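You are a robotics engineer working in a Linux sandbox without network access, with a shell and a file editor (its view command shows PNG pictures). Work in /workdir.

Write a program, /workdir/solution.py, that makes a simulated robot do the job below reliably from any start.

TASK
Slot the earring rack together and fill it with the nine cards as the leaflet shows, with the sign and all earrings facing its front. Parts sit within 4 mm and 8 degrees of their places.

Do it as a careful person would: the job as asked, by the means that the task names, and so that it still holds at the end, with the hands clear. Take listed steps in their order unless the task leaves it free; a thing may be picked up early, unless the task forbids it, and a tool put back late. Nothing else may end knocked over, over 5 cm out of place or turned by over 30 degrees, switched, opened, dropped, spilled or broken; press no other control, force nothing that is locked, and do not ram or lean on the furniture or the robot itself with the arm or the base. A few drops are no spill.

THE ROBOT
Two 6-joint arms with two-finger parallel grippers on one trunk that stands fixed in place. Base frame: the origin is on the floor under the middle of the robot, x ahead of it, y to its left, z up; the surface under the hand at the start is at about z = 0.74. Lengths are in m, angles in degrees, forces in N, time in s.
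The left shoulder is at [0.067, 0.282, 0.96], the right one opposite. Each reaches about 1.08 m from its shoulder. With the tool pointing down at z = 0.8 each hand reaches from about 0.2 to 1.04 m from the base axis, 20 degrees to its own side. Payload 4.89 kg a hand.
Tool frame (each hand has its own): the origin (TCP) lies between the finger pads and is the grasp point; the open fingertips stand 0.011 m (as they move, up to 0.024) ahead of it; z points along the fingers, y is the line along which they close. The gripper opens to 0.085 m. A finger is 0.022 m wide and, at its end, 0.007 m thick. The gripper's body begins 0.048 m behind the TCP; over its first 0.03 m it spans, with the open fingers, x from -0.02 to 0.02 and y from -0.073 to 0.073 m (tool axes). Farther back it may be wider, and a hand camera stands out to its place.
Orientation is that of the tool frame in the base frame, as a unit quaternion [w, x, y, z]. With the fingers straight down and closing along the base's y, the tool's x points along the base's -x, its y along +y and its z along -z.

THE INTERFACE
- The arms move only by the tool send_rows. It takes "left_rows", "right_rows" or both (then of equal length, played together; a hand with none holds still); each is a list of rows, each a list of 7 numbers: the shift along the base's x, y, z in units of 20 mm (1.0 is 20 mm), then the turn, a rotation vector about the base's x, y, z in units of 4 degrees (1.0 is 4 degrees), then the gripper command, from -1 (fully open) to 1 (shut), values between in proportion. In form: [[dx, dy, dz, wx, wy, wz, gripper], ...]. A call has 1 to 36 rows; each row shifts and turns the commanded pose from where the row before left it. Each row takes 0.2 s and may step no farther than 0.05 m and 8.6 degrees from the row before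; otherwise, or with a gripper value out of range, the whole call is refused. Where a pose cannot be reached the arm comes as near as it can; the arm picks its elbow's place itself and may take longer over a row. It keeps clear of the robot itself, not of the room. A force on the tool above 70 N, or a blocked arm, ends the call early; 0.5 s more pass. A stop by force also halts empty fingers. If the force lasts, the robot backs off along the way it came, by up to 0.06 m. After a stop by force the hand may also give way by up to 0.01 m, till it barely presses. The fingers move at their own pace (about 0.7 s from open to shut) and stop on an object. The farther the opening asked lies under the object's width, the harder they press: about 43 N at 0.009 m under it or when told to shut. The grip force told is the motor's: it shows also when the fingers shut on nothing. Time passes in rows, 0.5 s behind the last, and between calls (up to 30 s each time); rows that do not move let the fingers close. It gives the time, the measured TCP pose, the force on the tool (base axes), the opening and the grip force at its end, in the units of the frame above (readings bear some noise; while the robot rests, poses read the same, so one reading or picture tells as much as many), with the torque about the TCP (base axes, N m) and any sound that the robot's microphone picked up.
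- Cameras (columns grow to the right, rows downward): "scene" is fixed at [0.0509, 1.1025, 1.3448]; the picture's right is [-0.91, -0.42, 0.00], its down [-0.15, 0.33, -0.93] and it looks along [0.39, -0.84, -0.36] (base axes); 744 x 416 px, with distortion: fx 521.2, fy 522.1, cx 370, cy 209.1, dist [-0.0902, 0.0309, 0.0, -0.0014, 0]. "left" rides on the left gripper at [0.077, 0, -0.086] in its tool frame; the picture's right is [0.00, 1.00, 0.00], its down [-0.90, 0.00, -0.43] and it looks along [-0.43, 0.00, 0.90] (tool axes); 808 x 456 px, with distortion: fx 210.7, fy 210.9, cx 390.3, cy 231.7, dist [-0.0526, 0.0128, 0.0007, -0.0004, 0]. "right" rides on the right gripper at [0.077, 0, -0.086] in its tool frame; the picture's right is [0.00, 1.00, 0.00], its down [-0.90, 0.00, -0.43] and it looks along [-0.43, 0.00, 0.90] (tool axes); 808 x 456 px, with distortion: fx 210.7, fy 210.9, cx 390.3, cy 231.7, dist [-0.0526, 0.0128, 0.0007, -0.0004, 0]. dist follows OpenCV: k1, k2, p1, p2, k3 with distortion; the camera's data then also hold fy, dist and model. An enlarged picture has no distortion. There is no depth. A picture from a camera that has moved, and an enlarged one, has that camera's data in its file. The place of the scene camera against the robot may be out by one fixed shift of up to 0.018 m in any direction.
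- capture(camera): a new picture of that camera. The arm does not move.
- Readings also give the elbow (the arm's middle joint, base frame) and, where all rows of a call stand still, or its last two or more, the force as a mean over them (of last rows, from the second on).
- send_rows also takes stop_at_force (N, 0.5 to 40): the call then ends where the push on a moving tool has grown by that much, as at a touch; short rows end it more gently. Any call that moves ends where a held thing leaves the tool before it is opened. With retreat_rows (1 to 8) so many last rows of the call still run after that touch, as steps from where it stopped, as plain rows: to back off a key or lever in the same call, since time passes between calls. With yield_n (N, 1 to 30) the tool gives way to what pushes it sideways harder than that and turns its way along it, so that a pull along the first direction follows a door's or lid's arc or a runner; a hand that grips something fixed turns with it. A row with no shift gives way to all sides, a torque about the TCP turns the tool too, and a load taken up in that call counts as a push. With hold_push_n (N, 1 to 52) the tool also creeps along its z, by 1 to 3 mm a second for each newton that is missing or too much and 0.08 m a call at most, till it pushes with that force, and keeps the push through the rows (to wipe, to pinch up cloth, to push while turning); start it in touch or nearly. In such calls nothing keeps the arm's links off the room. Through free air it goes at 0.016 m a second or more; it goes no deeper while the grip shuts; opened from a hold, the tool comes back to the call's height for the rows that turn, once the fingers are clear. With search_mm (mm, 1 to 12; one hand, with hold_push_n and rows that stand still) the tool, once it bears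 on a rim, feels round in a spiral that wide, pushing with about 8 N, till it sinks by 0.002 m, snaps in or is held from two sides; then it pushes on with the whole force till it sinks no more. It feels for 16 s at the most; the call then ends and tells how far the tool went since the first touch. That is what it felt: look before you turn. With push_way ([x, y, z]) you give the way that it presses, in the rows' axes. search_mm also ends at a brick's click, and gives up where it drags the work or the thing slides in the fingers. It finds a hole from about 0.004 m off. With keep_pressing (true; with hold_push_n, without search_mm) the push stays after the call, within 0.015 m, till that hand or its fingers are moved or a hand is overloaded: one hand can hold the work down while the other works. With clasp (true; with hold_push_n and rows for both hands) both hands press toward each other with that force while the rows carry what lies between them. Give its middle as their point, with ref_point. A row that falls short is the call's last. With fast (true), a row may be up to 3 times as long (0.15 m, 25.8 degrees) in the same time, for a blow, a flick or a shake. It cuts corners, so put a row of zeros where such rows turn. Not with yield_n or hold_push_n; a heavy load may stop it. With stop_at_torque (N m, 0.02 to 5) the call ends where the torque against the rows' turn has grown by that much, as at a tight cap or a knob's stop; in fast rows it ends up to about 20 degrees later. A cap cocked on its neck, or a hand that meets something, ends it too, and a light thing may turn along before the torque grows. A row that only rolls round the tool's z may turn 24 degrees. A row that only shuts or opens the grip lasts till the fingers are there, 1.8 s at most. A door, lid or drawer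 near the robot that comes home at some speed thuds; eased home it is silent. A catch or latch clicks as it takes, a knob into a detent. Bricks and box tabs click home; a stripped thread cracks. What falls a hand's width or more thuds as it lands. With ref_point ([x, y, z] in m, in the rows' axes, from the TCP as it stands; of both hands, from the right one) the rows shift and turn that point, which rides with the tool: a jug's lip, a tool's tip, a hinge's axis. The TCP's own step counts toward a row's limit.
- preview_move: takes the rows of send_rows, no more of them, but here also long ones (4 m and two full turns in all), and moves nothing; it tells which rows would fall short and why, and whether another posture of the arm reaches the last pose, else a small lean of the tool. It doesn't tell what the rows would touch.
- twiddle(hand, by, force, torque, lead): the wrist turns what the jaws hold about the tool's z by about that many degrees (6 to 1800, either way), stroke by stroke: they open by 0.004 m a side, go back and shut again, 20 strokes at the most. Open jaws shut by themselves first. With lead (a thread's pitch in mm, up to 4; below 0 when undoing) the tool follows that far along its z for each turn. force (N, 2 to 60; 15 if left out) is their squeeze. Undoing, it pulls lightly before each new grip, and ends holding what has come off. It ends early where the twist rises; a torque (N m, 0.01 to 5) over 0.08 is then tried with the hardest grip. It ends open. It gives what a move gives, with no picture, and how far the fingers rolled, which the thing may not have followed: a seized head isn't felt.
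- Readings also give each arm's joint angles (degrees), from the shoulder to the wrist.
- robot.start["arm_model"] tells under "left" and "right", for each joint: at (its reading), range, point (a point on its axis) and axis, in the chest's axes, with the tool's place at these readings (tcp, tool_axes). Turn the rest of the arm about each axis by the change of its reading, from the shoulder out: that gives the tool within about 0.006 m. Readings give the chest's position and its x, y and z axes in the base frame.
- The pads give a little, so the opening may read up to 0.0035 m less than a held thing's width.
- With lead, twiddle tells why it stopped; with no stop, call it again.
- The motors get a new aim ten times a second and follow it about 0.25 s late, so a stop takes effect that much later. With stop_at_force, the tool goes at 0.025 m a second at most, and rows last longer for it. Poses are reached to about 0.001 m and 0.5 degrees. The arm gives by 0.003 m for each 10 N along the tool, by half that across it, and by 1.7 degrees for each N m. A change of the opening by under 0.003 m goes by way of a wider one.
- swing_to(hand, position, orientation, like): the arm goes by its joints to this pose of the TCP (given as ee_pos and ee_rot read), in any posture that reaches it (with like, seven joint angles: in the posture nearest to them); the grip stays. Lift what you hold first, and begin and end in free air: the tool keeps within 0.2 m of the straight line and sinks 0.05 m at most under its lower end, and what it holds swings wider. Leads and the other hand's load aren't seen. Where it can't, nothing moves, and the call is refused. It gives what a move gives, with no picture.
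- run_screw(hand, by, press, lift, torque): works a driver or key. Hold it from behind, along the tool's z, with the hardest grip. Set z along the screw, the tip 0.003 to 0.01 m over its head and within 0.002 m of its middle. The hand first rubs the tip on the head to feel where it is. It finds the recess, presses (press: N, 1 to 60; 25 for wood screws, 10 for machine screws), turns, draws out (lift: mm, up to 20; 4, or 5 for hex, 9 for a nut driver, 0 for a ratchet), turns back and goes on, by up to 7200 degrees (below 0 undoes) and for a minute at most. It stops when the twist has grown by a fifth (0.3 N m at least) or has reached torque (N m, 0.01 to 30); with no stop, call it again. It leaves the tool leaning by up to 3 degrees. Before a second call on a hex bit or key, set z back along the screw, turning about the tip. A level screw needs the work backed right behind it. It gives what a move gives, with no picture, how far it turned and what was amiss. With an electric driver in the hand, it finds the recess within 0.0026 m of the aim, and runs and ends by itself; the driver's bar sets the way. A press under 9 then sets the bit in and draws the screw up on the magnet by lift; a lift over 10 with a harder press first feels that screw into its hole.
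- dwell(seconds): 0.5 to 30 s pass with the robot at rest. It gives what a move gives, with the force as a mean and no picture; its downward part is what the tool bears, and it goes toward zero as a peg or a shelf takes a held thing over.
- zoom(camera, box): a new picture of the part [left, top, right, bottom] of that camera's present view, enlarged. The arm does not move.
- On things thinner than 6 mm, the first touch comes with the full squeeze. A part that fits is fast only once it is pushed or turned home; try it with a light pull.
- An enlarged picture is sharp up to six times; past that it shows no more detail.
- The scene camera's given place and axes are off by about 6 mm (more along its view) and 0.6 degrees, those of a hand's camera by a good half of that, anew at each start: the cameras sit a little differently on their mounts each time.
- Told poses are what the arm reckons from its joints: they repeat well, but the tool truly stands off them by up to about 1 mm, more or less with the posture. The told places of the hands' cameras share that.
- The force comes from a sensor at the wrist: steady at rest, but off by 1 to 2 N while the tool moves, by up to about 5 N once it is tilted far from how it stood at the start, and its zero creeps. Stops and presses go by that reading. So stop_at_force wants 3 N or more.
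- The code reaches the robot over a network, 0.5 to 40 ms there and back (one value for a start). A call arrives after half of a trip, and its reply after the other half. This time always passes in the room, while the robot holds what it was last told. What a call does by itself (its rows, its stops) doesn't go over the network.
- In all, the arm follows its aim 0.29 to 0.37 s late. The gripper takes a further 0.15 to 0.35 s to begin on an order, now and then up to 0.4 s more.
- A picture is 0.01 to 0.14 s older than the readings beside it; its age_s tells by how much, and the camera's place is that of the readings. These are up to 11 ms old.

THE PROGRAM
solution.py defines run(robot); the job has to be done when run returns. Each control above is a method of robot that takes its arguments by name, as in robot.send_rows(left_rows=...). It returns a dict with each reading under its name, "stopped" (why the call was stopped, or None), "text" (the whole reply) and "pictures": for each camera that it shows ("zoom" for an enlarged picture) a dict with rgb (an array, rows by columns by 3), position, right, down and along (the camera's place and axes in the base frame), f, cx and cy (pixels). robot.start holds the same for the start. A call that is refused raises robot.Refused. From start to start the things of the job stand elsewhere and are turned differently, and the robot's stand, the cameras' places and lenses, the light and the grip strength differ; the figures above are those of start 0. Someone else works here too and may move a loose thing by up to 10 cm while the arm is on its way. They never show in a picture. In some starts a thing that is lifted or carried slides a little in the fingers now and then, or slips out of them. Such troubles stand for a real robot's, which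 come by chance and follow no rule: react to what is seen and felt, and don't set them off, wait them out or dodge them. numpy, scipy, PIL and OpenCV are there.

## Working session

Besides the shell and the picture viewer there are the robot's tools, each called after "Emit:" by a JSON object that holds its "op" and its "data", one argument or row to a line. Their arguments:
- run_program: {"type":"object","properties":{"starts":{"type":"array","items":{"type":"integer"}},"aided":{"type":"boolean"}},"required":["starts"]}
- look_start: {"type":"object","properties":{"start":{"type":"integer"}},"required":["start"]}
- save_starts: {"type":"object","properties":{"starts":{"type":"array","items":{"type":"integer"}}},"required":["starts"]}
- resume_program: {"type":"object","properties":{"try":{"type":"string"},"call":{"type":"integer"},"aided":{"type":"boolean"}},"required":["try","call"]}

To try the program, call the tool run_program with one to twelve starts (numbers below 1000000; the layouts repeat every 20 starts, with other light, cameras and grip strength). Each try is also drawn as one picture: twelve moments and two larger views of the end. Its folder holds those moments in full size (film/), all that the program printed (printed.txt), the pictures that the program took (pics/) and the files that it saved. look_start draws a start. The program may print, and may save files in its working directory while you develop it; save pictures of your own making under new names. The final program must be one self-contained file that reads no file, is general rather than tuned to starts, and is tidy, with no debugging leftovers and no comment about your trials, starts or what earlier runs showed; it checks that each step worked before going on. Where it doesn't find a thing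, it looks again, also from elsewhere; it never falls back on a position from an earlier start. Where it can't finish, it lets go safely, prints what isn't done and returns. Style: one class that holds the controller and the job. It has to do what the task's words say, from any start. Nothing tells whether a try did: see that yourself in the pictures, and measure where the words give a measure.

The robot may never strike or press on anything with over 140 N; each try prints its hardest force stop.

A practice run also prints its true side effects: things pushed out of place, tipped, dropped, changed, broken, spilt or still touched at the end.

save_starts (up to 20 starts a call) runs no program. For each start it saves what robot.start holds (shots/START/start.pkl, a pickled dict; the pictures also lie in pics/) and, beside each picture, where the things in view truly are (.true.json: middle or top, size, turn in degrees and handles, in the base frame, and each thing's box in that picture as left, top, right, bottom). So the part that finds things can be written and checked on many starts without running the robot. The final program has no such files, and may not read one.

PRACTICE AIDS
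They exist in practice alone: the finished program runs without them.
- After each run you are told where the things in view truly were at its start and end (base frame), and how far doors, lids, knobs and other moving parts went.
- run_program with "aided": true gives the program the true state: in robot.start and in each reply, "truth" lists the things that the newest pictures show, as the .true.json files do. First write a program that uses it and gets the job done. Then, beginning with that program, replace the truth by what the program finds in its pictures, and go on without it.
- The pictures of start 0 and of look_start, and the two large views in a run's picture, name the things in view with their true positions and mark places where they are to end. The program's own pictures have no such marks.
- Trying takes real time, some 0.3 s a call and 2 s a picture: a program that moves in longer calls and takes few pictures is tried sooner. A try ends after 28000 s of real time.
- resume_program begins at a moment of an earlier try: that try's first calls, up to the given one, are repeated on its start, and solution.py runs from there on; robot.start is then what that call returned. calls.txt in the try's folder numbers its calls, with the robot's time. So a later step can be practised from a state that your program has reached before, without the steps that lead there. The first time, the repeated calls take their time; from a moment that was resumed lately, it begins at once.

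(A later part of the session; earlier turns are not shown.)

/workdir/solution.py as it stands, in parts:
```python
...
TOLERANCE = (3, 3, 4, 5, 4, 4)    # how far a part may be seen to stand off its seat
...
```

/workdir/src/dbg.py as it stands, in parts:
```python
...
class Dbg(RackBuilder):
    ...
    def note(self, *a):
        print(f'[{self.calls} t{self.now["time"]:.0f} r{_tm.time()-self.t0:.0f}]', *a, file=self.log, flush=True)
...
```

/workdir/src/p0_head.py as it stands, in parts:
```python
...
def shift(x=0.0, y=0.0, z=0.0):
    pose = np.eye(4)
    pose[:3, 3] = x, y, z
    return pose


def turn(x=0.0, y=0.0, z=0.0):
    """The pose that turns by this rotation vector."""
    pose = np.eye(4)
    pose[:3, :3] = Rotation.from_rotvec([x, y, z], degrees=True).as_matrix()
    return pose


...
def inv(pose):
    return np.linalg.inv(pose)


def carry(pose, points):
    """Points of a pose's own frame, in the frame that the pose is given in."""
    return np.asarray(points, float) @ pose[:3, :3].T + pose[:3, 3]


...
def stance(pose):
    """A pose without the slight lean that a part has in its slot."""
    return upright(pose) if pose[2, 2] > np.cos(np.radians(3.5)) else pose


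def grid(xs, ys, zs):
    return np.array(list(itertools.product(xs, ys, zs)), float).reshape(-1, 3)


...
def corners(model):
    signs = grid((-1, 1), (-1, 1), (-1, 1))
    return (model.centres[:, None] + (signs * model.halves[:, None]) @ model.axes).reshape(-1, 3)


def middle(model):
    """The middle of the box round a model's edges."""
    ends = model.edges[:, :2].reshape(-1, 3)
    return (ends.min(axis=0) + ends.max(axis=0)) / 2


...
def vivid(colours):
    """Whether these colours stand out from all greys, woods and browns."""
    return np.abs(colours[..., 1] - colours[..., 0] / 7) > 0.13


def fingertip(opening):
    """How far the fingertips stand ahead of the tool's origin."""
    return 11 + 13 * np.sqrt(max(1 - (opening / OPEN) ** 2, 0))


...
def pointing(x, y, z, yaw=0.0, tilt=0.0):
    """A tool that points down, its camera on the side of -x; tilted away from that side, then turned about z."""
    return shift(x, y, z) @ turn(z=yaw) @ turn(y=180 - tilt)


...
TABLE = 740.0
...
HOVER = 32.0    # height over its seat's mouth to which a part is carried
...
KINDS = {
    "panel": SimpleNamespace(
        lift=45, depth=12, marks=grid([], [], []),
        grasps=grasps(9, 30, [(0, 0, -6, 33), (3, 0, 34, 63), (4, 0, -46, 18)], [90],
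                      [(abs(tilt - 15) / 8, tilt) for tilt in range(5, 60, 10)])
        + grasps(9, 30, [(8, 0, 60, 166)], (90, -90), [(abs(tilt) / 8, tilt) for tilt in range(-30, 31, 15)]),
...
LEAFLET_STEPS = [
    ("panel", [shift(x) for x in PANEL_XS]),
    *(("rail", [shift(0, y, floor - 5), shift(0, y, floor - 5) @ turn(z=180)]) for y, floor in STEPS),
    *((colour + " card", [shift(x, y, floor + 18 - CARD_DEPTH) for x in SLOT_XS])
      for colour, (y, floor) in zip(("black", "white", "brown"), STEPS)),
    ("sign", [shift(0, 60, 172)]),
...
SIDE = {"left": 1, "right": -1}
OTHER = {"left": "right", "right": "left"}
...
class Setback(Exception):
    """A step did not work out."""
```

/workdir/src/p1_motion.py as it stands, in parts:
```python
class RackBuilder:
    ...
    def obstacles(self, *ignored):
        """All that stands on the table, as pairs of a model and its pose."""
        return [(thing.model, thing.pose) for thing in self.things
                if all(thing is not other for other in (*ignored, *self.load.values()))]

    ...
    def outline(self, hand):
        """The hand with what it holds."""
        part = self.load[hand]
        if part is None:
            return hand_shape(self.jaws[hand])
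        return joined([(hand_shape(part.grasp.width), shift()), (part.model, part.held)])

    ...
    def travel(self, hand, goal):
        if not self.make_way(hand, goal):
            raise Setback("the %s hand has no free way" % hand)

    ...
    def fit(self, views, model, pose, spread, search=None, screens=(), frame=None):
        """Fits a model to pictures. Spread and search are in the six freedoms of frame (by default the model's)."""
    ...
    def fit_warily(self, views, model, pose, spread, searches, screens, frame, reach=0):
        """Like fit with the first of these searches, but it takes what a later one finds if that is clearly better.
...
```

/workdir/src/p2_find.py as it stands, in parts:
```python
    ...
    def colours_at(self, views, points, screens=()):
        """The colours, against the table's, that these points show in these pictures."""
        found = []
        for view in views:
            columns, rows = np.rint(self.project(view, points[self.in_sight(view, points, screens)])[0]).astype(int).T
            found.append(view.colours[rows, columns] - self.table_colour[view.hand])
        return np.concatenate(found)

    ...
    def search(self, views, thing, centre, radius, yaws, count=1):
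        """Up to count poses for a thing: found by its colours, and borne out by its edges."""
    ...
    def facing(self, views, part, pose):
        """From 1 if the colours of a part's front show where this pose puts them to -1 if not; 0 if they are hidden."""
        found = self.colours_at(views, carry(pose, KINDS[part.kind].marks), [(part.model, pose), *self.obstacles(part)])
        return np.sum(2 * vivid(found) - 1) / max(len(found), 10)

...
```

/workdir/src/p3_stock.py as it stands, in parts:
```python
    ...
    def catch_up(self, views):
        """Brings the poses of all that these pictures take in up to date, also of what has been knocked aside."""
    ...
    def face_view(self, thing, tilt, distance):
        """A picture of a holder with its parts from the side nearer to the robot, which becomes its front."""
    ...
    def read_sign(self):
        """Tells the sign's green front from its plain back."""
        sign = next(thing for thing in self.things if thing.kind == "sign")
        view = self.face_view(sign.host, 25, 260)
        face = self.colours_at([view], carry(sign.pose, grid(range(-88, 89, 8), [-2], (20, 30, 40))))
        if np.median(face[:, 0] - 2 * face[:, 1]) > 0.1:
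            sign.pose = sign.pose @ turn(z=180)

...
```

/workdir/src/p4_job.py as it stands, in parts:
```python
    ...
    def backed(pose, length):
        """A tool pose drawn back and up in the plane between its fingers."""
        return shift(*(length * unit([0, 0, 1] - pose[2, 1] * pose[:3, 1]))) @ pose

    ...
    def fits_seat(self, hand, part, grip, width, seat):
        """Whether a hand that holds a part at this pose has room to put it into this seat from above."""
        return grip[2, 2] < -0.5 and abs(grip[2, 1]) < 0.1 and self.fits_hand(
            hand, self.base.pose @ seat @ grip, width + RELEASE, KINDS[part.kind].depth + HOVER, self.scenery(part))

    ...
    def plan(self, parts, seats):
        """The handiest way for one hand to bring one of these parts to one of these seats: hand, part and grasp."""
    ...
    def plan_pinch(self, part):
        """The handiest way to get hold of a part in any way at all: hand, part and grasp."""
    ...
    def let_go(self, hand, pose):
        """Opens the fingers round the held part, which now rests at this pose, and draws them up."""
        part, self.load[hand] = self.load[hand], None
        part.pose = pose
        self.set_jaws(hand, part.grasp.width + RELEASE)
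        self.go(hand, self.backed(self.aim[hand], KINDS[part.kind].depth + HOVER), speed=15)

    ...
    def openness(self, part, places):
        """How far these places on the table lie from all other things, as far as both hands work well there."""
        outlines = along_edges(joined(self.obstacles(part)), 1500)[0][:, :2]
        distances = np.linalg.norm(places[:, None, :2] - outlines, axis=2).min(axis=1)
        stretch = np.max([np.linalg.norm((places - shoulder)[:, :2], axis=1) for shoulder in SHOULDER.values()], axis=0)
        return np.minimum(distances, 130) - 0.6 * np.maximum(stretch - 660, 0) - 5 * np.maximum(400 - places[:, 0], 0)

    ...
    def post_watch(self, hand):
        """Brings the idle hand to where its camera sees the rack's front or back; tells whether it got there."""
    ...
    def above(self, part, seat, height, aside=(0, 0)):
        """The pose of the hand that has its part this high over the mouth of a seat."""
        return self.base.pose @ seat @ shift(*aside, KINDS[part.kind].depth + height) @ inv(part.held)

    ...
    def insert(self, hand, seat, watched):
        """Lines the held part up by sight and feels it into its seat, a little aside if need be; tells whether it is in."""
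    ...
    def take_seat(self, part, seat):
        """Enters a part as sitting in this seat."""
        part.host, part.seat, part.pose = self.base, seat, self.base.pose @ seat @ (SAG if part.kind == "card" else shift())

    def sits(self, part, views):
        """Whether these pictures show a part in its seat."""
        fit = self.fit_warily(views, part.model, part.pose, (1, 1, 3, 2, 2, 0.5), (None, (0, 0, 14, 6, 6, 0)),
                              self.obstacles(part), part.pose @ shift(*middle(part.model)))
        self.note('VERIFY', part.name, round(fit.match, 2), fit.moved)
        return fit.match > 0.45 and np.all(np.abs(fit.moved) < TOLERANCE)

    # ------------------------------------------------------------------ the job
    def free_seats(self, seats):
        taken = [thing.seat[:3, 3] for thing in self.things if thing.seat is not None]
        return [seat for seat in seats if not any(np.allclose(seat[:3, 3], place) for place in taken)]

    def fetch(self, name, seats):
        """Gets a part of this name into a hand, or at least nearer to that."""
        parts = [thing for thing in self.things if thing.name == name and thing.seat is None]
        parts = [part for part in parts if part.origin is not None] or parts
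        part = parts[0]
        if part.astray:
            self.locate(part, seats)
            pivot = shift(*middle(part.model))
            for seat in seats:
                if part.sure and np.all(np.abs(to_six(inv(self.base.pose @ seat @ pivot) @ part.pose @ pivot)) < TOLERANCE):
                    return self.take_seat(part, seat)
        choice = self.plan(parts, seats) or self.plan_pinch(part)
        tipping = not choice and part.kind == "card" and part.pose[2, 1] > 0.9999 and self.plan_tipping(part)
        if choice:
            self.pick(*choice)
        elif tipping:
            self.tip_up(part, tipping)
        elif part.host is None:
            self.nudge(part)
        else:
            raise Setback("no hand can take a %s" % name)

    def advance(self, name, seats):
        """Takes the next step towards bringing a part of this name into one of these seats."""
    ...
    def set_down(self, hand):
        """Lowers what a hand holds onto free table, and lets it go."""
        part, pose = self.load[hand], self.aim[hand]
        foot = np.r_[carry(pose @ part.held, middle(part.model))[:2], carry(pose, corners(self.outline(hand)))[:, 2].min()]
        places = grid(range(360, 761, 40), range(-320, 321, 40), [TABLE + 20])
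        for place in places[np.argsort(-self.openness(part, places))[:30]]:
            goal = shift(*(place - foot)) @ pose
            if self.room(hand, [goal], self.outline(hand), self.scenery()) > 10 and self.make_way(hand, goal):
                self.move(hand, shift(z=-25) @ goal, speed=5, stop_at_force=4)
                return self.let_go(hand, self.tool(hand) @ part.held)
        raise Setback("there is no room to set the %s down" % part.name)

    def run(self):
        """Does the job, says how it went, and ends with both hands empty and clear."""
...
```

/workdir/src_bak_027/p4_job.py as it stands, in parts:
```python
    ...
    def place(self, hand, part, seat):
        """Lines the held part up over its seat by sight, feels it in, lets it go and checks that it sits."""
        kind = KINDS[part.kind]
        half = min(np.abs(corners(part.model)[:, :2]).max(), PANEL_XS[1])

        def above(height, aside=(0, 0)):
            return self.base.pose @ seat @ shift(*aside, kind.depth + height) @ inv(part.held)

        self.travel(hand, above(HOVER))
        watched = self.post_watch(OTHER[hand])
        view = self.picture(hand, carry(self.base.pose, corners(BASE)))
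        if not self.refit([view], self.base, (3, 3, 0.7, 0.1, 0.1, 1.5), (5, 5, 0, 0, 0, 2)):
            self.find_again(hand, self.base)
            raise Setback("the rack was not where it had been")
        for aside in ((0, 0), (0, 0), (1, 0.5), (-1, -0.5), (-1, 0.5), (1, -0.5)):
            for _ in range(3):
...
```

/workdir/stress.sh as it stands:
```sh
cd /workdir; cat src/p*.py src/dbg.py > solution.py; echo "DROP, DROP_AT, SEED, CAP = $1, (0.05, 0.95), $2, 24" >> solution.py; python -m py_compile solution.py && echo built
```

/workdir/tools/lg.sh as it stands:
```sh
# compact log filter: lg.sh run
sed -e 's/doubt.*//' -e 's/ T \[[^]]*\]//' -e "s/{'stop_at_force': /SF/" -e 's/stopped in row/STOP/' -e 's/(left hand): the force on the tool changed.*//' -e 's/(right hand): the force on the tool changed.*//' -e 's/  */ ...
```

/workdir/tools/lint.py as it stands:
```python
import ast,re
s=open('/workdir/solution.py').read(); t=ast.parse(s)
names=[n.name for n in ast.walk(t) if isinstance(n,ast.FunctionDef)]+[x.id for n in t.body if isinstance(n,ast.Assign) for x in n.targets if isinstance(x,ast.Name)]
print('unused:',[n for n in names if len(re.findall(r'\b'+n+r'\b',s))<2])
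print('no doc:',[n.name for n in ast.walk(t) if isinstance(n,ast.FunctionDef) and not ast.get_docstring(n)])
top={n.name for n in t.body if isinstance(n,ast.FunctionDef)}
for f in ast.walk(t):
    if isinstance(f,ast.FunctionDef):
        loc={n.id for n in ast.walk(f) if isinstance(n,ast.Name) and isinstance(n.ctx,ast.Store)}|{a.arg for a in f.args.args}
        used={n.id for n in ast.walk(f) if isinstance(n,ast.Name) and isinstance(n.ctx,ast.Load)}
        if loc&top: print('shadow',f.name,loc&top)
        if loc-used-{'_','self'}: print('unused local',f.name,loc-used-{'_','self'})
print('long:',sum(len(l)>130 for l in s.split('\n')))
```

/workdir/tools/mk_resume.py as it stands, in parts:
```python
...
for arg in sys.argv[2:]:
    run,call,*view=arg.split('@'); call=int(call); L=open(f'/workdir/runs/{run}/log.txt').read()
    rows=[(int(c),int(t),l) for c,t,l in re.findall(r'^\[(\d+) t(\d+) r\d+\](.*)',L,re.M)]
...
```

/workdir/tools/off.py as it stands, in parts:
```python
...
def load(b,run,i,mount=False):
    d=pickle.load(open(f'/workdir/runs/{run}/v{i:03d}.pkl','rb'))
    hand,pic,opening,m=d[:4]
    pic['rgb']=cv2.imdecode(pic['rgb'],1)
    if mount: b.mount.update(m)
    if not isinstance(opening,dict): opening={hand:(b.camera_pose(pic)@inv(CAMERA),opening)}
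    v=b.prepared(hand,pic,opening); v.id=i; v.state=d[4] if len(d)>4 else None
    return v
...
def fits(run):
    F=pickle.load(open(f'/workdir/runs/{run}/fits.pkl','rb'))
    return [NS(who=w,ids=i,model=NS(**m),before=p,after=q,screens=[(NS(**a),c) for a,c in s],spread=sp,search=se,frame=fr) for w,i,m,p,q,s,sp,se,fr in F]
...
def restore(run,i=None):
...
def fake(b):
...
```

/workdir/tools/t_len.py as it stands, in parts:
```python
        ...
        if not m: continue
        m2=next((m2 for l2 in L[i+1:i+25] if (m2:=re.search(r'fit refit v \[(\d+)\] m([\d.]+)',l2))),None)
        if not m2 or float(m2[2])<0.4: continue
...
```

```bash
cd /workdir && cat > /tmp/o.py <<'P'
import pickle,numpy as np
rows=pickle.load(open('/tmp/sign2.pkl','rb'))
F=np.array([r[4] for r in rows if r[0]=='front' and r[3]>0.1]); B=np.array([r[4] for r in rows if r[0]=='back' and r[3]>0.1])
Fp=np.concatenate([r[6] for r in rows if r[0]=='front' and r[3]>0.1]); Bp=np.concatenate([r[6] for r in rows if r[0]=='back' and r[3]>0.1])
for a in (0,1,2):
  for k in (0,0.1,0.2,0.3,0.5):
    f,bk=F@[1,-a,k],B@[1,-a,k]; t=(f.max()+bk.min())/2
    print(a,k,round(f.max(),2),round(bk.min(),2),round((bk.min()-f.max())/np.hypot(1,k),2), 'pix',round((Fp@[1,-a,k]<t).mean(),3),round((Bp@[1,-a,k]>t).mean(),3))
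P
python3 /tmp/o.py; grep -n "vivid\|marks\|facing(" src/*.py | cut -c1-190; cat tools/t_plan.py
```

```text
0 0 0.45 0.49 0.04 pix 0.977 0.993
0 0.1 0.33 0.45 0.12 pix 0.982 0.999
0 0.2 0.2 0.38 0.17 pix 0.979 0.999
0 0.3 0.1 0.28 0.17 pix 0.977 0.999
0 0.5 -0.09 0.08 0.15 pix 0.971 0.998
1 0 0.38 0.42 0.04 pix 0.973 0.994
1 0.1 0.24 0.37 0.12 pix 0.978 0.999
1 0.2 0.14 0.32 0.17 pix 0.982 0.999
1 0.3 0.05 0.22 0.17 pix 0.979 0.999
1 0.5 -0.14 0.02 0.14 pix 0.974 0.999
2 0 0.33 0.34 0.0 pix 0.972 0.983
2 0.1 0.2 0.29 0.09 pix 0.975 0.997
2 0.2 0.09 0.24 0.15 pix 0.98 0.999
2 0.3 -0.0 0.16 0.16 pix 0.98 0.999
2 0.5 -0.19 -0.04 0.14 pix 0.976 1.0
src/p0_head.py:172:def vivid(colours):
src/p0_head.py:306:# For each kind of part: how far it is lifted out, how deep it goes in, where its front is vividly coloured, the
src/p0_head.py:311:        lift=45, depth=12, marks=grid([], [], []),
src/p0_head.py:318:        lift=45, depth=6, marks=grid([], [], []),
src/p0_head.py:323:        lift=38, depth=CARD_DEPTH, marks=grid((-12, -10, 10, 12), [-5.3], (22, 25, 28)),
src/p0_head.py:330:        lift=48, depth=22, marks=grid(range(-88, 89, 16), [-2.2], (14, 32)),
src/p2_find.py:117:        masks.append(~tinted & ~vivid(view.colours - self.table_colour[view.hand]))
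src/p2_find.py:171:    def facing(self, views, part, pose):
src/p2_find.py:173:        found = self.colours_at(views, carry(pose, KINDS[part.kind].marks), [(part.model, pose), *self.obstacles(part)])
src/p2_find.py:174:        return np.sum(2 * vivid(found) - 1) / max(len(found), 10)
src/p2_find.py:183:        merits = [(fit.match - 0.4) * fit.samples / most + 0.3 * self.facing(views, part, fit.pose)
src/p3_stock.py:148:                      for pose in rests if not len(KINDS[part.kind].marks) or self.facing(views, part, pose) > 0.3]
src/p3_stock.py:161:        part.sure = part.pose[2, 2] > 0.97 and (part.kind != "card" or self.facing(views, part, part.pose) > 0.3)
src/p4_job.py:293:        part.sure = part.kind != "card" or self.facing(views, part, fit.pose) > 0.3
from off import *
WALL={0:(1095,-640),2:(1095,-710),4:(990,-745),6:(1040,-590),7:(1145,-695),8:(1105,-695),9:(1095,-595),10:(995,-600),11:(995,-635),12:(1090,-695),13:(1085,-640),14:(1150,-645),1:(1095,-690),3:(995,-645),5:(995,-600)}
def sim(run):
    n=int(run.split('start')[1])
    i=next(i for i in range(7,40) if i>=len(glob.glob(f'/workdir/runs/{run}/v*.pkl')) or any(' card' in t['name'] for t in pickle.load(open(f'/workdir/runs/{run}/v{i:03d}.pkl','rb'))[4]['things']))
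    b,v=restore(run,i); 
    for k,t in enumerate(b.things): t.origin=t.seat=None
    cards=[t for t in b.things if t.kind=='card']
    if cards[0].name=='card':
        for k,c in enumerate(cards): c.name=('black','white','brown')[k%3]+' card'
    b.corner=corner_shape(WALL[n%20][0]-5,WALL[n%20][1]+5); b.aim={h:b.parking(h) for h in SIDE}
    rows=[0]; out=[]
    def play(hand,poses,**o):
        for p in poses:
            d=to_six(inv(b.aim[hand])@p); assert np.linalg.norm(d[:3])<=50 and np.linalg.norm(d[3:])<=8.6,d
            b.aim[hand]=p
        rows[0]+=len(poses); return True
    b.play=play; b.tool=lambda h:b.aim[h]; b.note=lambda *a:None
    t0=time.time()
    for name,seats in LEAFLET_STEPS:
        while b.free_seats(seats):
            try:
                hand,part,grasp,seat=b.plan([t for t in b.things if t.name==name and t.seat is None],b.free_seats(seats))
                k=KINDS[part.kind]; b.jaws[hand]=k.approach
                b.travel(hand,shift(z=k.lift)@stance(part.pose)@grasp)
                b.jaws[hand]=0; part.held=inv(grasp); part.host=None; b.load[hand]=part
                b.travel(hand,b.base.pose@seat@shift(z=k.depth+HOVER)@grasp)
                w=b.post_watch(OTHER[hand])
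                part.host,part.seat=b.base,seat; part.pose=b.base.pose@seat; b.load[hand]=None; b.jaws[hand]=k.release
                out.append(f"{name[0]}{hand[0].upper()}{round(np.degrees(np.arccos(-grasp[2,2])))}{'' if w else '!'}")
            except Setback as e:
                print(run,*out,'FAIL',name,e); return b
    for h in SIDE: b.park(h)
    print(run,*out,'rows',rows[0],round(time.time()-t0),flush=True)
    return b
if __name__=='__main__':
    for r in sys.argv[1:]: sim(r)
```

```bash
cd /workdir && python3 - <<'P'
def sub(f,a,b,n=1):
    s=open(f).read(); assert s.count(a)==n,(f,a,s.count(a)); open(f,'w').write(s.replace(a,b))
h='src/p0_head.py'
sub(h,'''def fingertip(opening):''','''def painted(colours):
    """Whether these colours are too cool or too dark for bare wood."""
    return colours[..., 0] + colours[..., 2] / 4 < 0.24


def fingertip(opening):''')
sub(h,'''# For each kind of part: how far it is lifted out, how deep it goes in, where its front is vividly coloured, the
# ways to hold it for putting it in, and further ways to take it up when it has fallen.''','''# For each kind of part: how far it is lifted out, how deep it goes in, the points and the test by which colour tells
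# its front, the ways to hold it for putting it in, and further ways to take it up when it has fallen.''')
sub(h,"lift=45, depth=12, marks=grid([], [], []),","lift=45, depth=12, marks=None,")
sub(h,"lift=45, depth=6, marks=grid([], [], []),","lift=45, depth=6, marks=None,")
sub(h,"marks=grid((-12, -10, 10, 12), [-5.3], (22, 25, 28)),","marks=grid((-12, -10, 10, 12), [-5.3], (22, 25, 28)), test=vivid,")
sub(h,"marks=grid(range(-88, 89, 16), [-2.2], (14, 32)),","marks=grid(range(-72, 73, 12), [-2.2], (13, 37)), test=painted,")
sub('src/p2_find.py','''        found = self.colours_at(views, carry(pose, KINDS[part.kind].marks), [(part.model, pose), *self.obstacles(part)])
        return np.sum(2 * vivid(found) - 1) / max(len(found), 10)
''','''        kind = KINDS[part.kind]
        if kind.marks is None:
            return 1
        found = self.colours_at(views, carry(pose, kind.marks), [(part.model, pose), *self.obstacles(part)])
        return np.sum(2 * kind.test(found) - 1) / max(len(found), 10)
''')
t='src/p3_stock.py'
sub(t,"for pose in rests if not len(KINDS[part.kind].marks) or self.facing(views, part, pose) > 0.3]","for pose in rests if self.facing(views, part, pose) > 0.3]")
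sub(t,'''(part.kind != "card" or self.facing(views, part, part.pose) > 0.3)''','''self.facing(views, part, part.pose) > 0.3''')
sub(t,'''        view = self.face_view(sign.host, 25, 260)
        face = self.colours_at([view], carry(sign.pose, grid(range(-88, 89, 8), [-2], (20, 30, 40))))
        if np.median(face[:, 0] - 2 * face[:, 1]) > 0.1:
''','''        view = self.face_view(sign.host, 25, 260)
        if self.facing([view], sign, sign.pose) < 0:
''')
j='src/p4_job.py'
sub(j,'''part.sure = part.kind != "card" or self.facing(views, part, fit.pose) > 0.3''','''part.sure = self.facing(views, part, fit.pose) > 0.3''')
sub(j,'''        choice = self.plan(parts, seats) or self.plan_pinch(part)
''','''        if not any(self.fits_seat(hand, part, grasp.pose, grasp.width, seat)
                   for hand, grasp, seat in itertools.product(SIDE, KINDS[part.kind].grasps, seats)):
            raise Setback("no hand has room to put a %s in" % name)
        choice = self.plan(parts, seats) or self.plan_pinch(part)
''')
sub(j,'''        part, pose = self.load[hand], self.aim[hand]
        foot = np.r_[carry(pose @ part.held, middle(part.model))[:2], carry(pose, corners(self.outline(hand)))[:, 2].min()]
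        places = grid(range(360, 761, 40), range(-320, 321, 40), [TABLE + 20])
        for place in places[np.argsort(-self.openness(part, places))[:30]]:
            goal''','''        part, places = self.load[hand], grid(range(360, 761, 40), range(-320, 321, 40), [TABLE + 20])
        poses = [self.aim[hand], *(pointing(0, 0, 0, yaw) for yaw in (0, 90, -90))]
        for pose, place in itertools.product(poses, places[np.argsort(-self.openness(part, places))[:60]]):
            foot = np.r_[carry(pose @ part.held, middle(part.model))[:2], carry(pose, corners(self.outline(hand)))[:, 2].min()]
            goal''')
P
cat > tools/t_plan.py <<'P'
from off import *
def sim(run):
    log=open(f'/workdir/runs/{run}/log.txt').read()
    i=max(int(x) for x in re.findall(r'v \[(\d+)\]',log[:re.search('PICK panel',log).start()]))+1
    b,v=restore(run,i); fake(b); b.note=lambda *a:None; out=[]
    for t in b.things: t.origin=None
    b.failed=[]
    def place(hand,part,seat):
        b.travel(hand,b.above(part,seat,HOVER)); w=b.post_watch(OTHER[hand])
        out.append(f"{part.name[0]}{hand[0].upper()}{round(np.degrees(np.arccos(-part.grasp.pose[2,2])))}{'' if w else '!'}")
        b.take_seat(part,seat); b.let_go(hand,part.pose)
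    b.place=place
    def pick(hand,part,grasp):
        b.jaws[hand]=grasp.opening
        b.travel(hand,b.backed(stance(part.pose)@grasp.pose,KINDS[part.kind].lift))
        part.grasp,part.held,part.host=grasp,inv(grasp.pose),None; b.load[hand]=part
        if not any(grasp is g for g in KINDS[part.kind].grasps): out.append('PINCH')
    b.pick=pick
    def ho(hand,seats): out.append('HO'); raise RuntimeError('handover')
    b.hand_over=ho
    t0=time.time()
    try:
        for name,seats in LEAFLET_STEPS:
            while b.free_seats(seats): b.advance(name,b.free_seats(seats))
    except Exception as e: out.append('FAIL '+repr(e))
    print(run[9:],*out,round(time.time()-t0),flush=True)
for r in sys.argv[1:]: sim(r)
P
cd tools; R=$(ls ../runs | grep -E "^02[67]_" | grep -v start106 | awk -F start '!s[$2%20]++'; echo 028_start106); echo $R | wc -w; echo "$R" | OMP_NUM_THREADS=1 timeout 570 xargs -P2 -n2 python3 t_plan.py
```

```text
20
100 pL15 pL15 rR0 rR0 rR10 bL0 bL0 bL0 wL0 wL0 wL0 bL0 bL0 bL0 sR0 19
102 pL15 pL15 rR0 rR0 rR10 bL0 bL0 bL0 wL0 wL0 wL0 bL0 bL0 bL0 sR0 25
101 pL15 pL15 rR0 rR0 rR10 bR0 bL0 bL0 wR0 wL0 wL0 bR0 bR0 bL0 sR0 20
103 pL15 pL15 rR0 rR0 rR10 bL0 bL0 bL0 wL0 wL0 wL0 bL0 bL0 bL0 sR0 30
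112 pL15 pL5 rR0 rR0 rR10 bL0 bL0 bL10 wL0 wL0 wL0 bL0 bL0 bL0 sR0 24
114 pL15 pL25 rR0 rR0 rR10 bL0 bL0 bL0 wL0 wL0 wL0 bL0 bL0 bL0 sR0 19
113 pL15 pL15 rR0 rR0 rR10 bL0 bL0 bL0 wL0 wL0 wL0 bL0 bL0 bL0 sR0 23
115 pL15 pL15 rR0 rR0 rR10 bL0 bL0 bL0 wL0 wL0 wL0 bL0 bL0 bL0 sR0 22
116 pL15 pL15 rR0 rR0 rR10 bL0 bL0 bL0 wL0 wL0 wL0 bL0 bL0 bL0 sR0 21
118 pL15 pL15 rR0 rR0 rR10 bL0 bL0 bL0 wL0 wL0 wL0 bL0 bL0 bL0 sR0 20
117 pL15 pL15 rR0 rR0 rR10 bL0 bL0 bL0 wL0 wL0 wL0 bL0 bL0 bL0 sR0 16
119 pL15 pL15 rR0 rR0 rR10 bL0 bL0 bL0 wL0 wL0 wL0 bL0 bL0 bL0 sR0 17
104 pR15 pL5 rR0 rR0 rR10 bL0 bL0 bL0 wR0 wL0 wL0 bL0 bL0 bL0 sR0 22
107 pR55 pR45 rR0 rR0 rR10 bL0 bL0 bL10 wL0 wL0 wL10 bL0 bL0 bL0 sR0 21
108 pL15 PINCH HO FAIL RuntimeError('handover') 3
105 pL15 pL15 rR0 rR0 rR10 bL0 bL0 bL0 wL0 wL0 wL0 bL0 bL0 bL0 sR0 19
109 pL15 pL15 rR0 rR0 rR10 bL0 bL0 bL0 wL0 wL0 wL0 bL0 bL0 bL0 sR0 22
111 pL15 pL15 rR0 rR0 rR10 bL0 bL0 bL0 wL0 wL0 wL0 bL0 bL0 bL0 sR0 24
110 pL15 pL15 rR0 rR0 rL10 bL0 bL0 bL0 wL0 wL0 wL0 bL0 bL0 bL0 sR0 27
106 pL15 pL15 rR0 rR0 rR10 bL0 bL0 bL0 wL0 wL0 wL0 bL0 bL0 bL0 sR0 26
```

```bash
cd /workdir && for r in 027_start108 028_start208; do sh tools/lg.sh $r | grep -E "PICK panel|HANDOVER|SETBACK" | cut -c1-160; done; grep -l HANDOVER runs/02[678]*/log.txt; python3 tools/lint.py | tail -5
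```

```text
[49 t127] PICK panel [907. 112.11 746.05] left tip [0. -6. 33.] z [0. 0.26 -0.97] w 9 world z [0.22 0.14 -0.97]
[66 t167] PICK panel [937.44 68.35 745.75] left tip [2.59 60. 113.41] z [0.71 0. -0.71] w 20 world z [0.39 -0.59 -0.71]
[78 t204] HANDOVER right 0.9 [-0.96 -1.92 0.07 0.02 -0.05 -0.06] grasp [-0. -65.38 29.38 -100.84 100.84 41.77] tools [[0.52 -0.37 -0.77]
[86 t223] HANDOVER left 0.91 [-0.37 -0.95 0.69 -0.12 -0.32 0.16] grasp [-0. 60. 190. 127.28 127.28 -0. ] tools [[0.19 0.61 -0.77]
[144 t351] SETBACK the rail could not be taken
[49 t138] PICK panel [906.38 113.32 746.4 ] left tip [0. -6. 33.] z [0. 0.26 -0.97] w 9 world z [0.22 0.14 -0.97]
[66 t179] PICK panel [937.19 68.15 745.82] left tip [2.59 60. 113.41] z [0.71 0. -0.71] w 20 world z [0.39 -0.59 -0.71]
[79 t221] HANDOVER right 0.93 [-2.45 1.8 0.18 0.35 -0.16 -0.6 ] grasp [-0. -70.28 20.9 -80.18 -80.18 -61.52] tools [[0.31 -0.43 -0.85]
[92 t253] HANDOVER left 0.92 [1.56 -0.17 -0.21 -0.13 -0.32 0.05] grasp [-14.38 60. 164.38 0. 135. 0. ] tools [[-0.05 0.45 -0.89]
[102 t284] HANDOVER right 0.9 [0.3 -0.33 0.18 -0.04 0.06 -0.1 ] grasp [-0. -70.28 11.1 -58.11 -58.11 -75.73] tools [[0.45 -0.74 -0.51]
[110 t301] HANDOVER left 0.8 [-1.1 0.44 2.04 0.18 0.37 -0.09] grasp [-0. -12.21 56.18 -119.27 119.27 15.7 ] tools [[0.33 0.63 -0.71]
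runs/026_start115/log.txt
runs/027_start108/log.txt
runs/028_start106/log.txt
runs/028_start208/log.txt
runs/028_start218/log.txt
unused: ['__init__']
no doc: ['shift', 'to_six', 'inv', 'unit', 'heading', 'grid', 'rectangle', 'solid', 'corners', 'run', '__init__', 'opening', 'go', 'set_jaws', 'travel', 'parking', 'park', 'camera_pose', 'group_model', 'shift_group', 'withdrawn', 'free_seats', 'at', 'attempt', 'base_at', 'residuals', 'roomy']
long: 0
```

```bash
cd /workdir/tools && cat > /tmp/o.py <<'P'
import sys; sys.path.insert(0,'/workdir/tools')
from off import *
for run in sys.argv[1:]:
    F=fits(run); log=open(f'/workdir/runs/{run}/log.txt').read().split('\n')
    k=[i for i,l in enumerate(log) if 'VERIFY sign' in l][1]
    first=int(re.search(r'v \[(\d+)',log[k-1])[1]); ids=next(f.ids for f in F if f.ids[0]==first and len(f.ids)>1)
    b,v=restore(run,ids[-1]); b.note=lambda *a:None
    views=[load(b,run,i,True) for i in ids]; b.catch_up(views)
    print(run,ids)
    for part in b.things:
        if part.kind!='card': continue
        fr=part.pose@shift(*middle(part.model))
        best=b.fit_warily(views, part.model, part.pose, (1, 1, 3, 2, 2, 0.5), (None, (0, 0, 14, 6, 6, 0)),b.obstacles(part), fr)
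        nulls=[b.fit(views,part.model,pose,(1,0.5,0.3,1,0.5,0.5),None,b.obstacles(part),pose) for pose in (part.pose@turn(x=a) for a in (-2,1))]
        room=any(b.fits_seat(h,part,g.pose,g.width,part.seat) for h in SIDE for g in KINDS['card'].grasps)
        print('  ',part.name,round(best.match,2),best.moved[2].round(1),best.samples,'null',[(round(float(n.match),2),float(n.moved[2].round(1))) for n in nulls],room)
P
python3 /tmp/o.py 031_start302 026_start102 028_start218 028_start208 027_start109
```

```text
031_start302 [133, 134, 135, 136, 137]
   white card 0.87 4.1 116 null [(0.69, 0.0), (0.88, 0.0)] False
   black card 0.83 -0.8 117 null [(0.71, -0.1), (0.75, 0.0)] False
   brown card 0.74 1.9 94 null [(0.78, -0.0), (0.54, -0.0)] False
   brown card 0.7 -1.2 98 null [(0.7, 0.0), (0.58, 0.0)] False
   white card 0.81 4.0 111 null [(0.71, -0.0), (0.8, 0.0)] False
   black card 0.73 0.7 128 null [(0.77, 0.0), (0.84, 0.1)] False
   black card 0.71 0.5 124 null [(0.81, 0.0), (0.74, 0.1)] False
   brown card 0.58 -0.1 95 null [(0.55, -0.0), (0.59, 0.0)] False
   white card 0.89 7.0 101 null [(0.82, 0.0), (0.53, -0.0)] False
026_start102 [96, 97, 98, 99, 100]
   white card 0.8 0.2 108 null [(0.61, 0.0), (0.64, 0.0)] False
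   black card 0.74 0.2 120 null [(0.76, 0.1), (0.77, 0.0)] False
   brown card 0.73 1.0 90 null [(0.75, -0.0), (0.62, 0.0)] False
   brown card 0.61 2.3 107 null [(0.59, 0.0), (0.59, 0.0)] False
   white card 0.86 4.2 111 null [(0.87, 0.0), (0.68, 0.0)] False
   black card 0.8 -0.5 122 null [(0.81, 0.0), (0.78, -0.1)] False
   black card 0.77 -0.0 117 null [(0.74, 0.0), (0.76, -0.1)] False
   brown card 0.66 -0.3 90 null [(0.57, -0.0), (0.42, 0.0)] False
   white card 0.84 4.1 113 null [(0.81, 0.0), (0.68, 0.0)] False
028_start218 [182, 183, 184, 185, 186]
   white card 0.88 -1.4 130 null [(0.94, 0.0), (0.76, -0.3)] False
   black card 0.77 -0.7 121 null [(0.79, -0.1), (0.79, -0.3)] False
   brown card 0.78 0.2 74 null [(0.79, 0.1), (0.6, 0.1)] False
   brown card 0.79 -0.8 86 null [(0.79, -0.3), (0.8, 0.2)] False
   white card 0.89 0.2 134 null [(0.9, 0.1), (0.66, 0.1)] False
   black card 0.8 -0.4 117 null [(0.9, -0.2), (0.92, 0.5)] False
   black card 0.81 0.9 129 null [(0.81, -0.2), (0.82, 0.2)] False
   brown card 0.75 -1.8 64 null [(0.89, 0.2), (0.56, 0.2)] False
   white card 0.89 -0.0 130 null [(0.91, 0.0), (0.62, 0.1)] False
028_start208 [104, 105, 106, 107, 108]
   white card 0.86 -0.2 116 null [(0.65, -0.1), (0.85, -0.1)] False
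   black card 0.73 -0.4 121 null [(0.76, -0.1), (0.74, -0.1)] False
   brown card 0.62 -3.9 104 null [(0.64, -0.1), (0.63, -0.0)] False
   brown card 0.66 -0.4 116 null [(0.72, -0.1), (0.66, -0.1)] False
   white card 0.79 -1.0 103 null [(0.8, -0.1), (0.64, 0.1)] False
   black card 0.87 -1.3 120 null [(0.66, 0.0), (0.81, 0.1)] False
   black card 0.74 -0.9 120 null [(0.82, -0.1), (0.79, 0.1)] False
   brown card 0.69 -0.3 118 null [(0.75, -0.1), (0.72, -0.0)] False
   white card 0.83 0.3 104 null [(0.61, -0.0), (0.84, 0.1)] False
027_start109 [98, 99, 100, 101, 102]
   white card 0.86 -0.9 103 null [(0.75, -0.1), (0.92, -0.1)] False
   black card 0.91 -1.0 120 null [(0.78, -0.0), (0.81, 0.0)] False
   brown card 0.7 0.0 84 null [(0.59, 0.1), (0.73, -0.0)] False
   brown card 0.76 -0.3 92 null [(0.6, 0.0), (0.75, -0.0)] False
   white card 0.85 -1.1 94 null [(0.67, -0.0), (0.88, -0.1)] False
   black card 0.8 -0.9 112 null [(0.81, 0.1), (0.85, -0.0)] False
   black card 0.83 -0.6 120 null [(0.84, -0.0), (0.83, -0.1)] False
   brown card 0.61 -3.4 80 null [(0.66, -0.1), (0.54, -0.0)] False
   white card 0.9 -1.3 86 null [(0.69, 0.0), (0.88, -0.0)] False
```

```bash
cd /workdir/tools && cat > /tmp/o.py <<'P'
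import sys; sys.path.insert(0,'/workdir/tools')
from off import *
for run in sys.argv[1:]:
    F=fits(run); log=open(f'/workdir/runs/{run}/log.txt').read().split('\n')
    out=[]
    for k,l in enumerate(log):
        if 'VERIFY' in l and 'card' in l and 'SEATED' in ''.join(log[max(k-14,0):k]):
            m=re.search(r'v \[(\d+)\]',log[k-1])
            if not m: continue
            i=int(m[1]); b,v=restore(run,i); b.note=lambda *a:None
            sv=[f for f in F if f.ids==[i] and f.who=='second_view']
            if sv: v.told=sv[0].before@inv(sv[0].after)@v.told
            p=next(f for f in F if f.ids==[i] and f.who=='attempt').before
            part=min((t for t in b.things if t.kind=='card'),key=lambda t:np.abs(t.pose-p).sum())
            row=[]
            for dz in (0,-10):
                P=part.pose@shift(z=dz); fr=P@shift(*middle(part.model))
                best=b.fit_warily([v], part.model, P, (1, 1, 3, 2, 2, 0.5), (None, (0, 0, 14, 6, 6, 0)),b.obstacles(part), fr)
                null=max(b.fit([v],part.model,pose,(1,0.5,0.3,1,0.5,0.5),None,b.obstacles(part),pose).match for pose in (P@turn(x=a) for a in (-2,1)))
                row.append(f'{best.match:.2f}/{null:.2f} z{best.moved[2]:.0f}')
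            print(run[9:],part.name,*row,sep=' | ')
P
python3 /tmp/o.py 031_start313 027_start110 026_start116 028_start204
```

```text
313 | black card | 0.90/0.94 z13 | 0.89/0.59 z9
313 | black card | 0.91/0.91 z1 | 0.89/0.68 z9
313 | black card | 0.72/0.83 z8 | 0.85/0.68 z9
313 | white card | 0.89/0.91 z1 | 0.87/0.68 z10
313 | white card | 0.92/1.00 z1 | 0.97/0.62 z11
313 | white card | 0.98/0.94 z2 | 0.89/0.68 z11
313 | brown card | 0.85/0.85 z-1 | 0.81/0.71 z8
313 | brown card | 0.87/0.87 z-0 | 0.84/0.68 z9
313 | brown card | 0.87/0.89 z1 | 0.87/0.71 z10Traceback (most recent call last):
  File "/tmp/o.py", line 13, in <module>
    p=next(f for f in F if f.ids==[i] and f.who=='attempt').before
      ~~~~^^^^^^^^^^^^^^^^^^^^^^^^^^^^^^^^^^^^^^^^^^^^^^^^^
StopIteration
```

```bash
cd /workdir && python3 - <<'P'
def sub(f,a,b,n=1):
    s=open(f).read(); assert s.count(a)==n,(f,a,s.count(a)); open(f,'w').write(s.replace(a,b))
j='src/p4_job.py'
sub(j,'''        """Whether these pictures show a part in its seat."""
        fit = self.fit_warily(views, part.model, part.pose, (1, 1, 3, 2, 2, 0.5), (None, (0, 0, 14, 6, 6, 0)),
                              self.obstacles(part), part.pose @ shift(*middle(part.model)))
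        self.note('VERIFY', part.name, round(fit.match, 2), fit.moved)
        return fit.match > 0.45 and np.all(np.abs(fit.moved) < TOLERANCE)
''','''        """Whether these pictures show a part, and in its seat about as well as anywhere else."""
        screens = self.obstacles(part)
        fit = self.fit_warily(views, part.model, part.pose, (1, 1, 3, 2, 2, 0.5), (None, (0, 0, 14, 6, 6, 0)),
                              screens, part.pose @ shift(*middle(part.model)))
        seated = (self.fit(views, part.model, part.pose @ turn(x=lean), (1, 0.5, 0.3, 1, 0.5, 0.5), None, screens)
                  for lean in (-2, 1))
        self.note('VERIFY', part.name, round(fit.match, 2), fit.moved)
        return fit.match > 0.45 and (np.all(np.abs(fit.moved) < TOLERANCE)
                                     or any(other.match > fit.match - 0.07 for other in seated))
''')
P
sh stress.sh "{'panel':0.25,'rail':0.15,'card':0.1,'sign':0.7}" 23; sed -i 's/, 23, 24$/, 23, 34/' solution.py; tail -1 solution.py
```

```text
built
DROP, DROP_AT, SEED, CAP = {'panel':0.25,'rail':0.15,'card':0.1,'sign':0.7}, (0.05, 0.95), 23, 34
```

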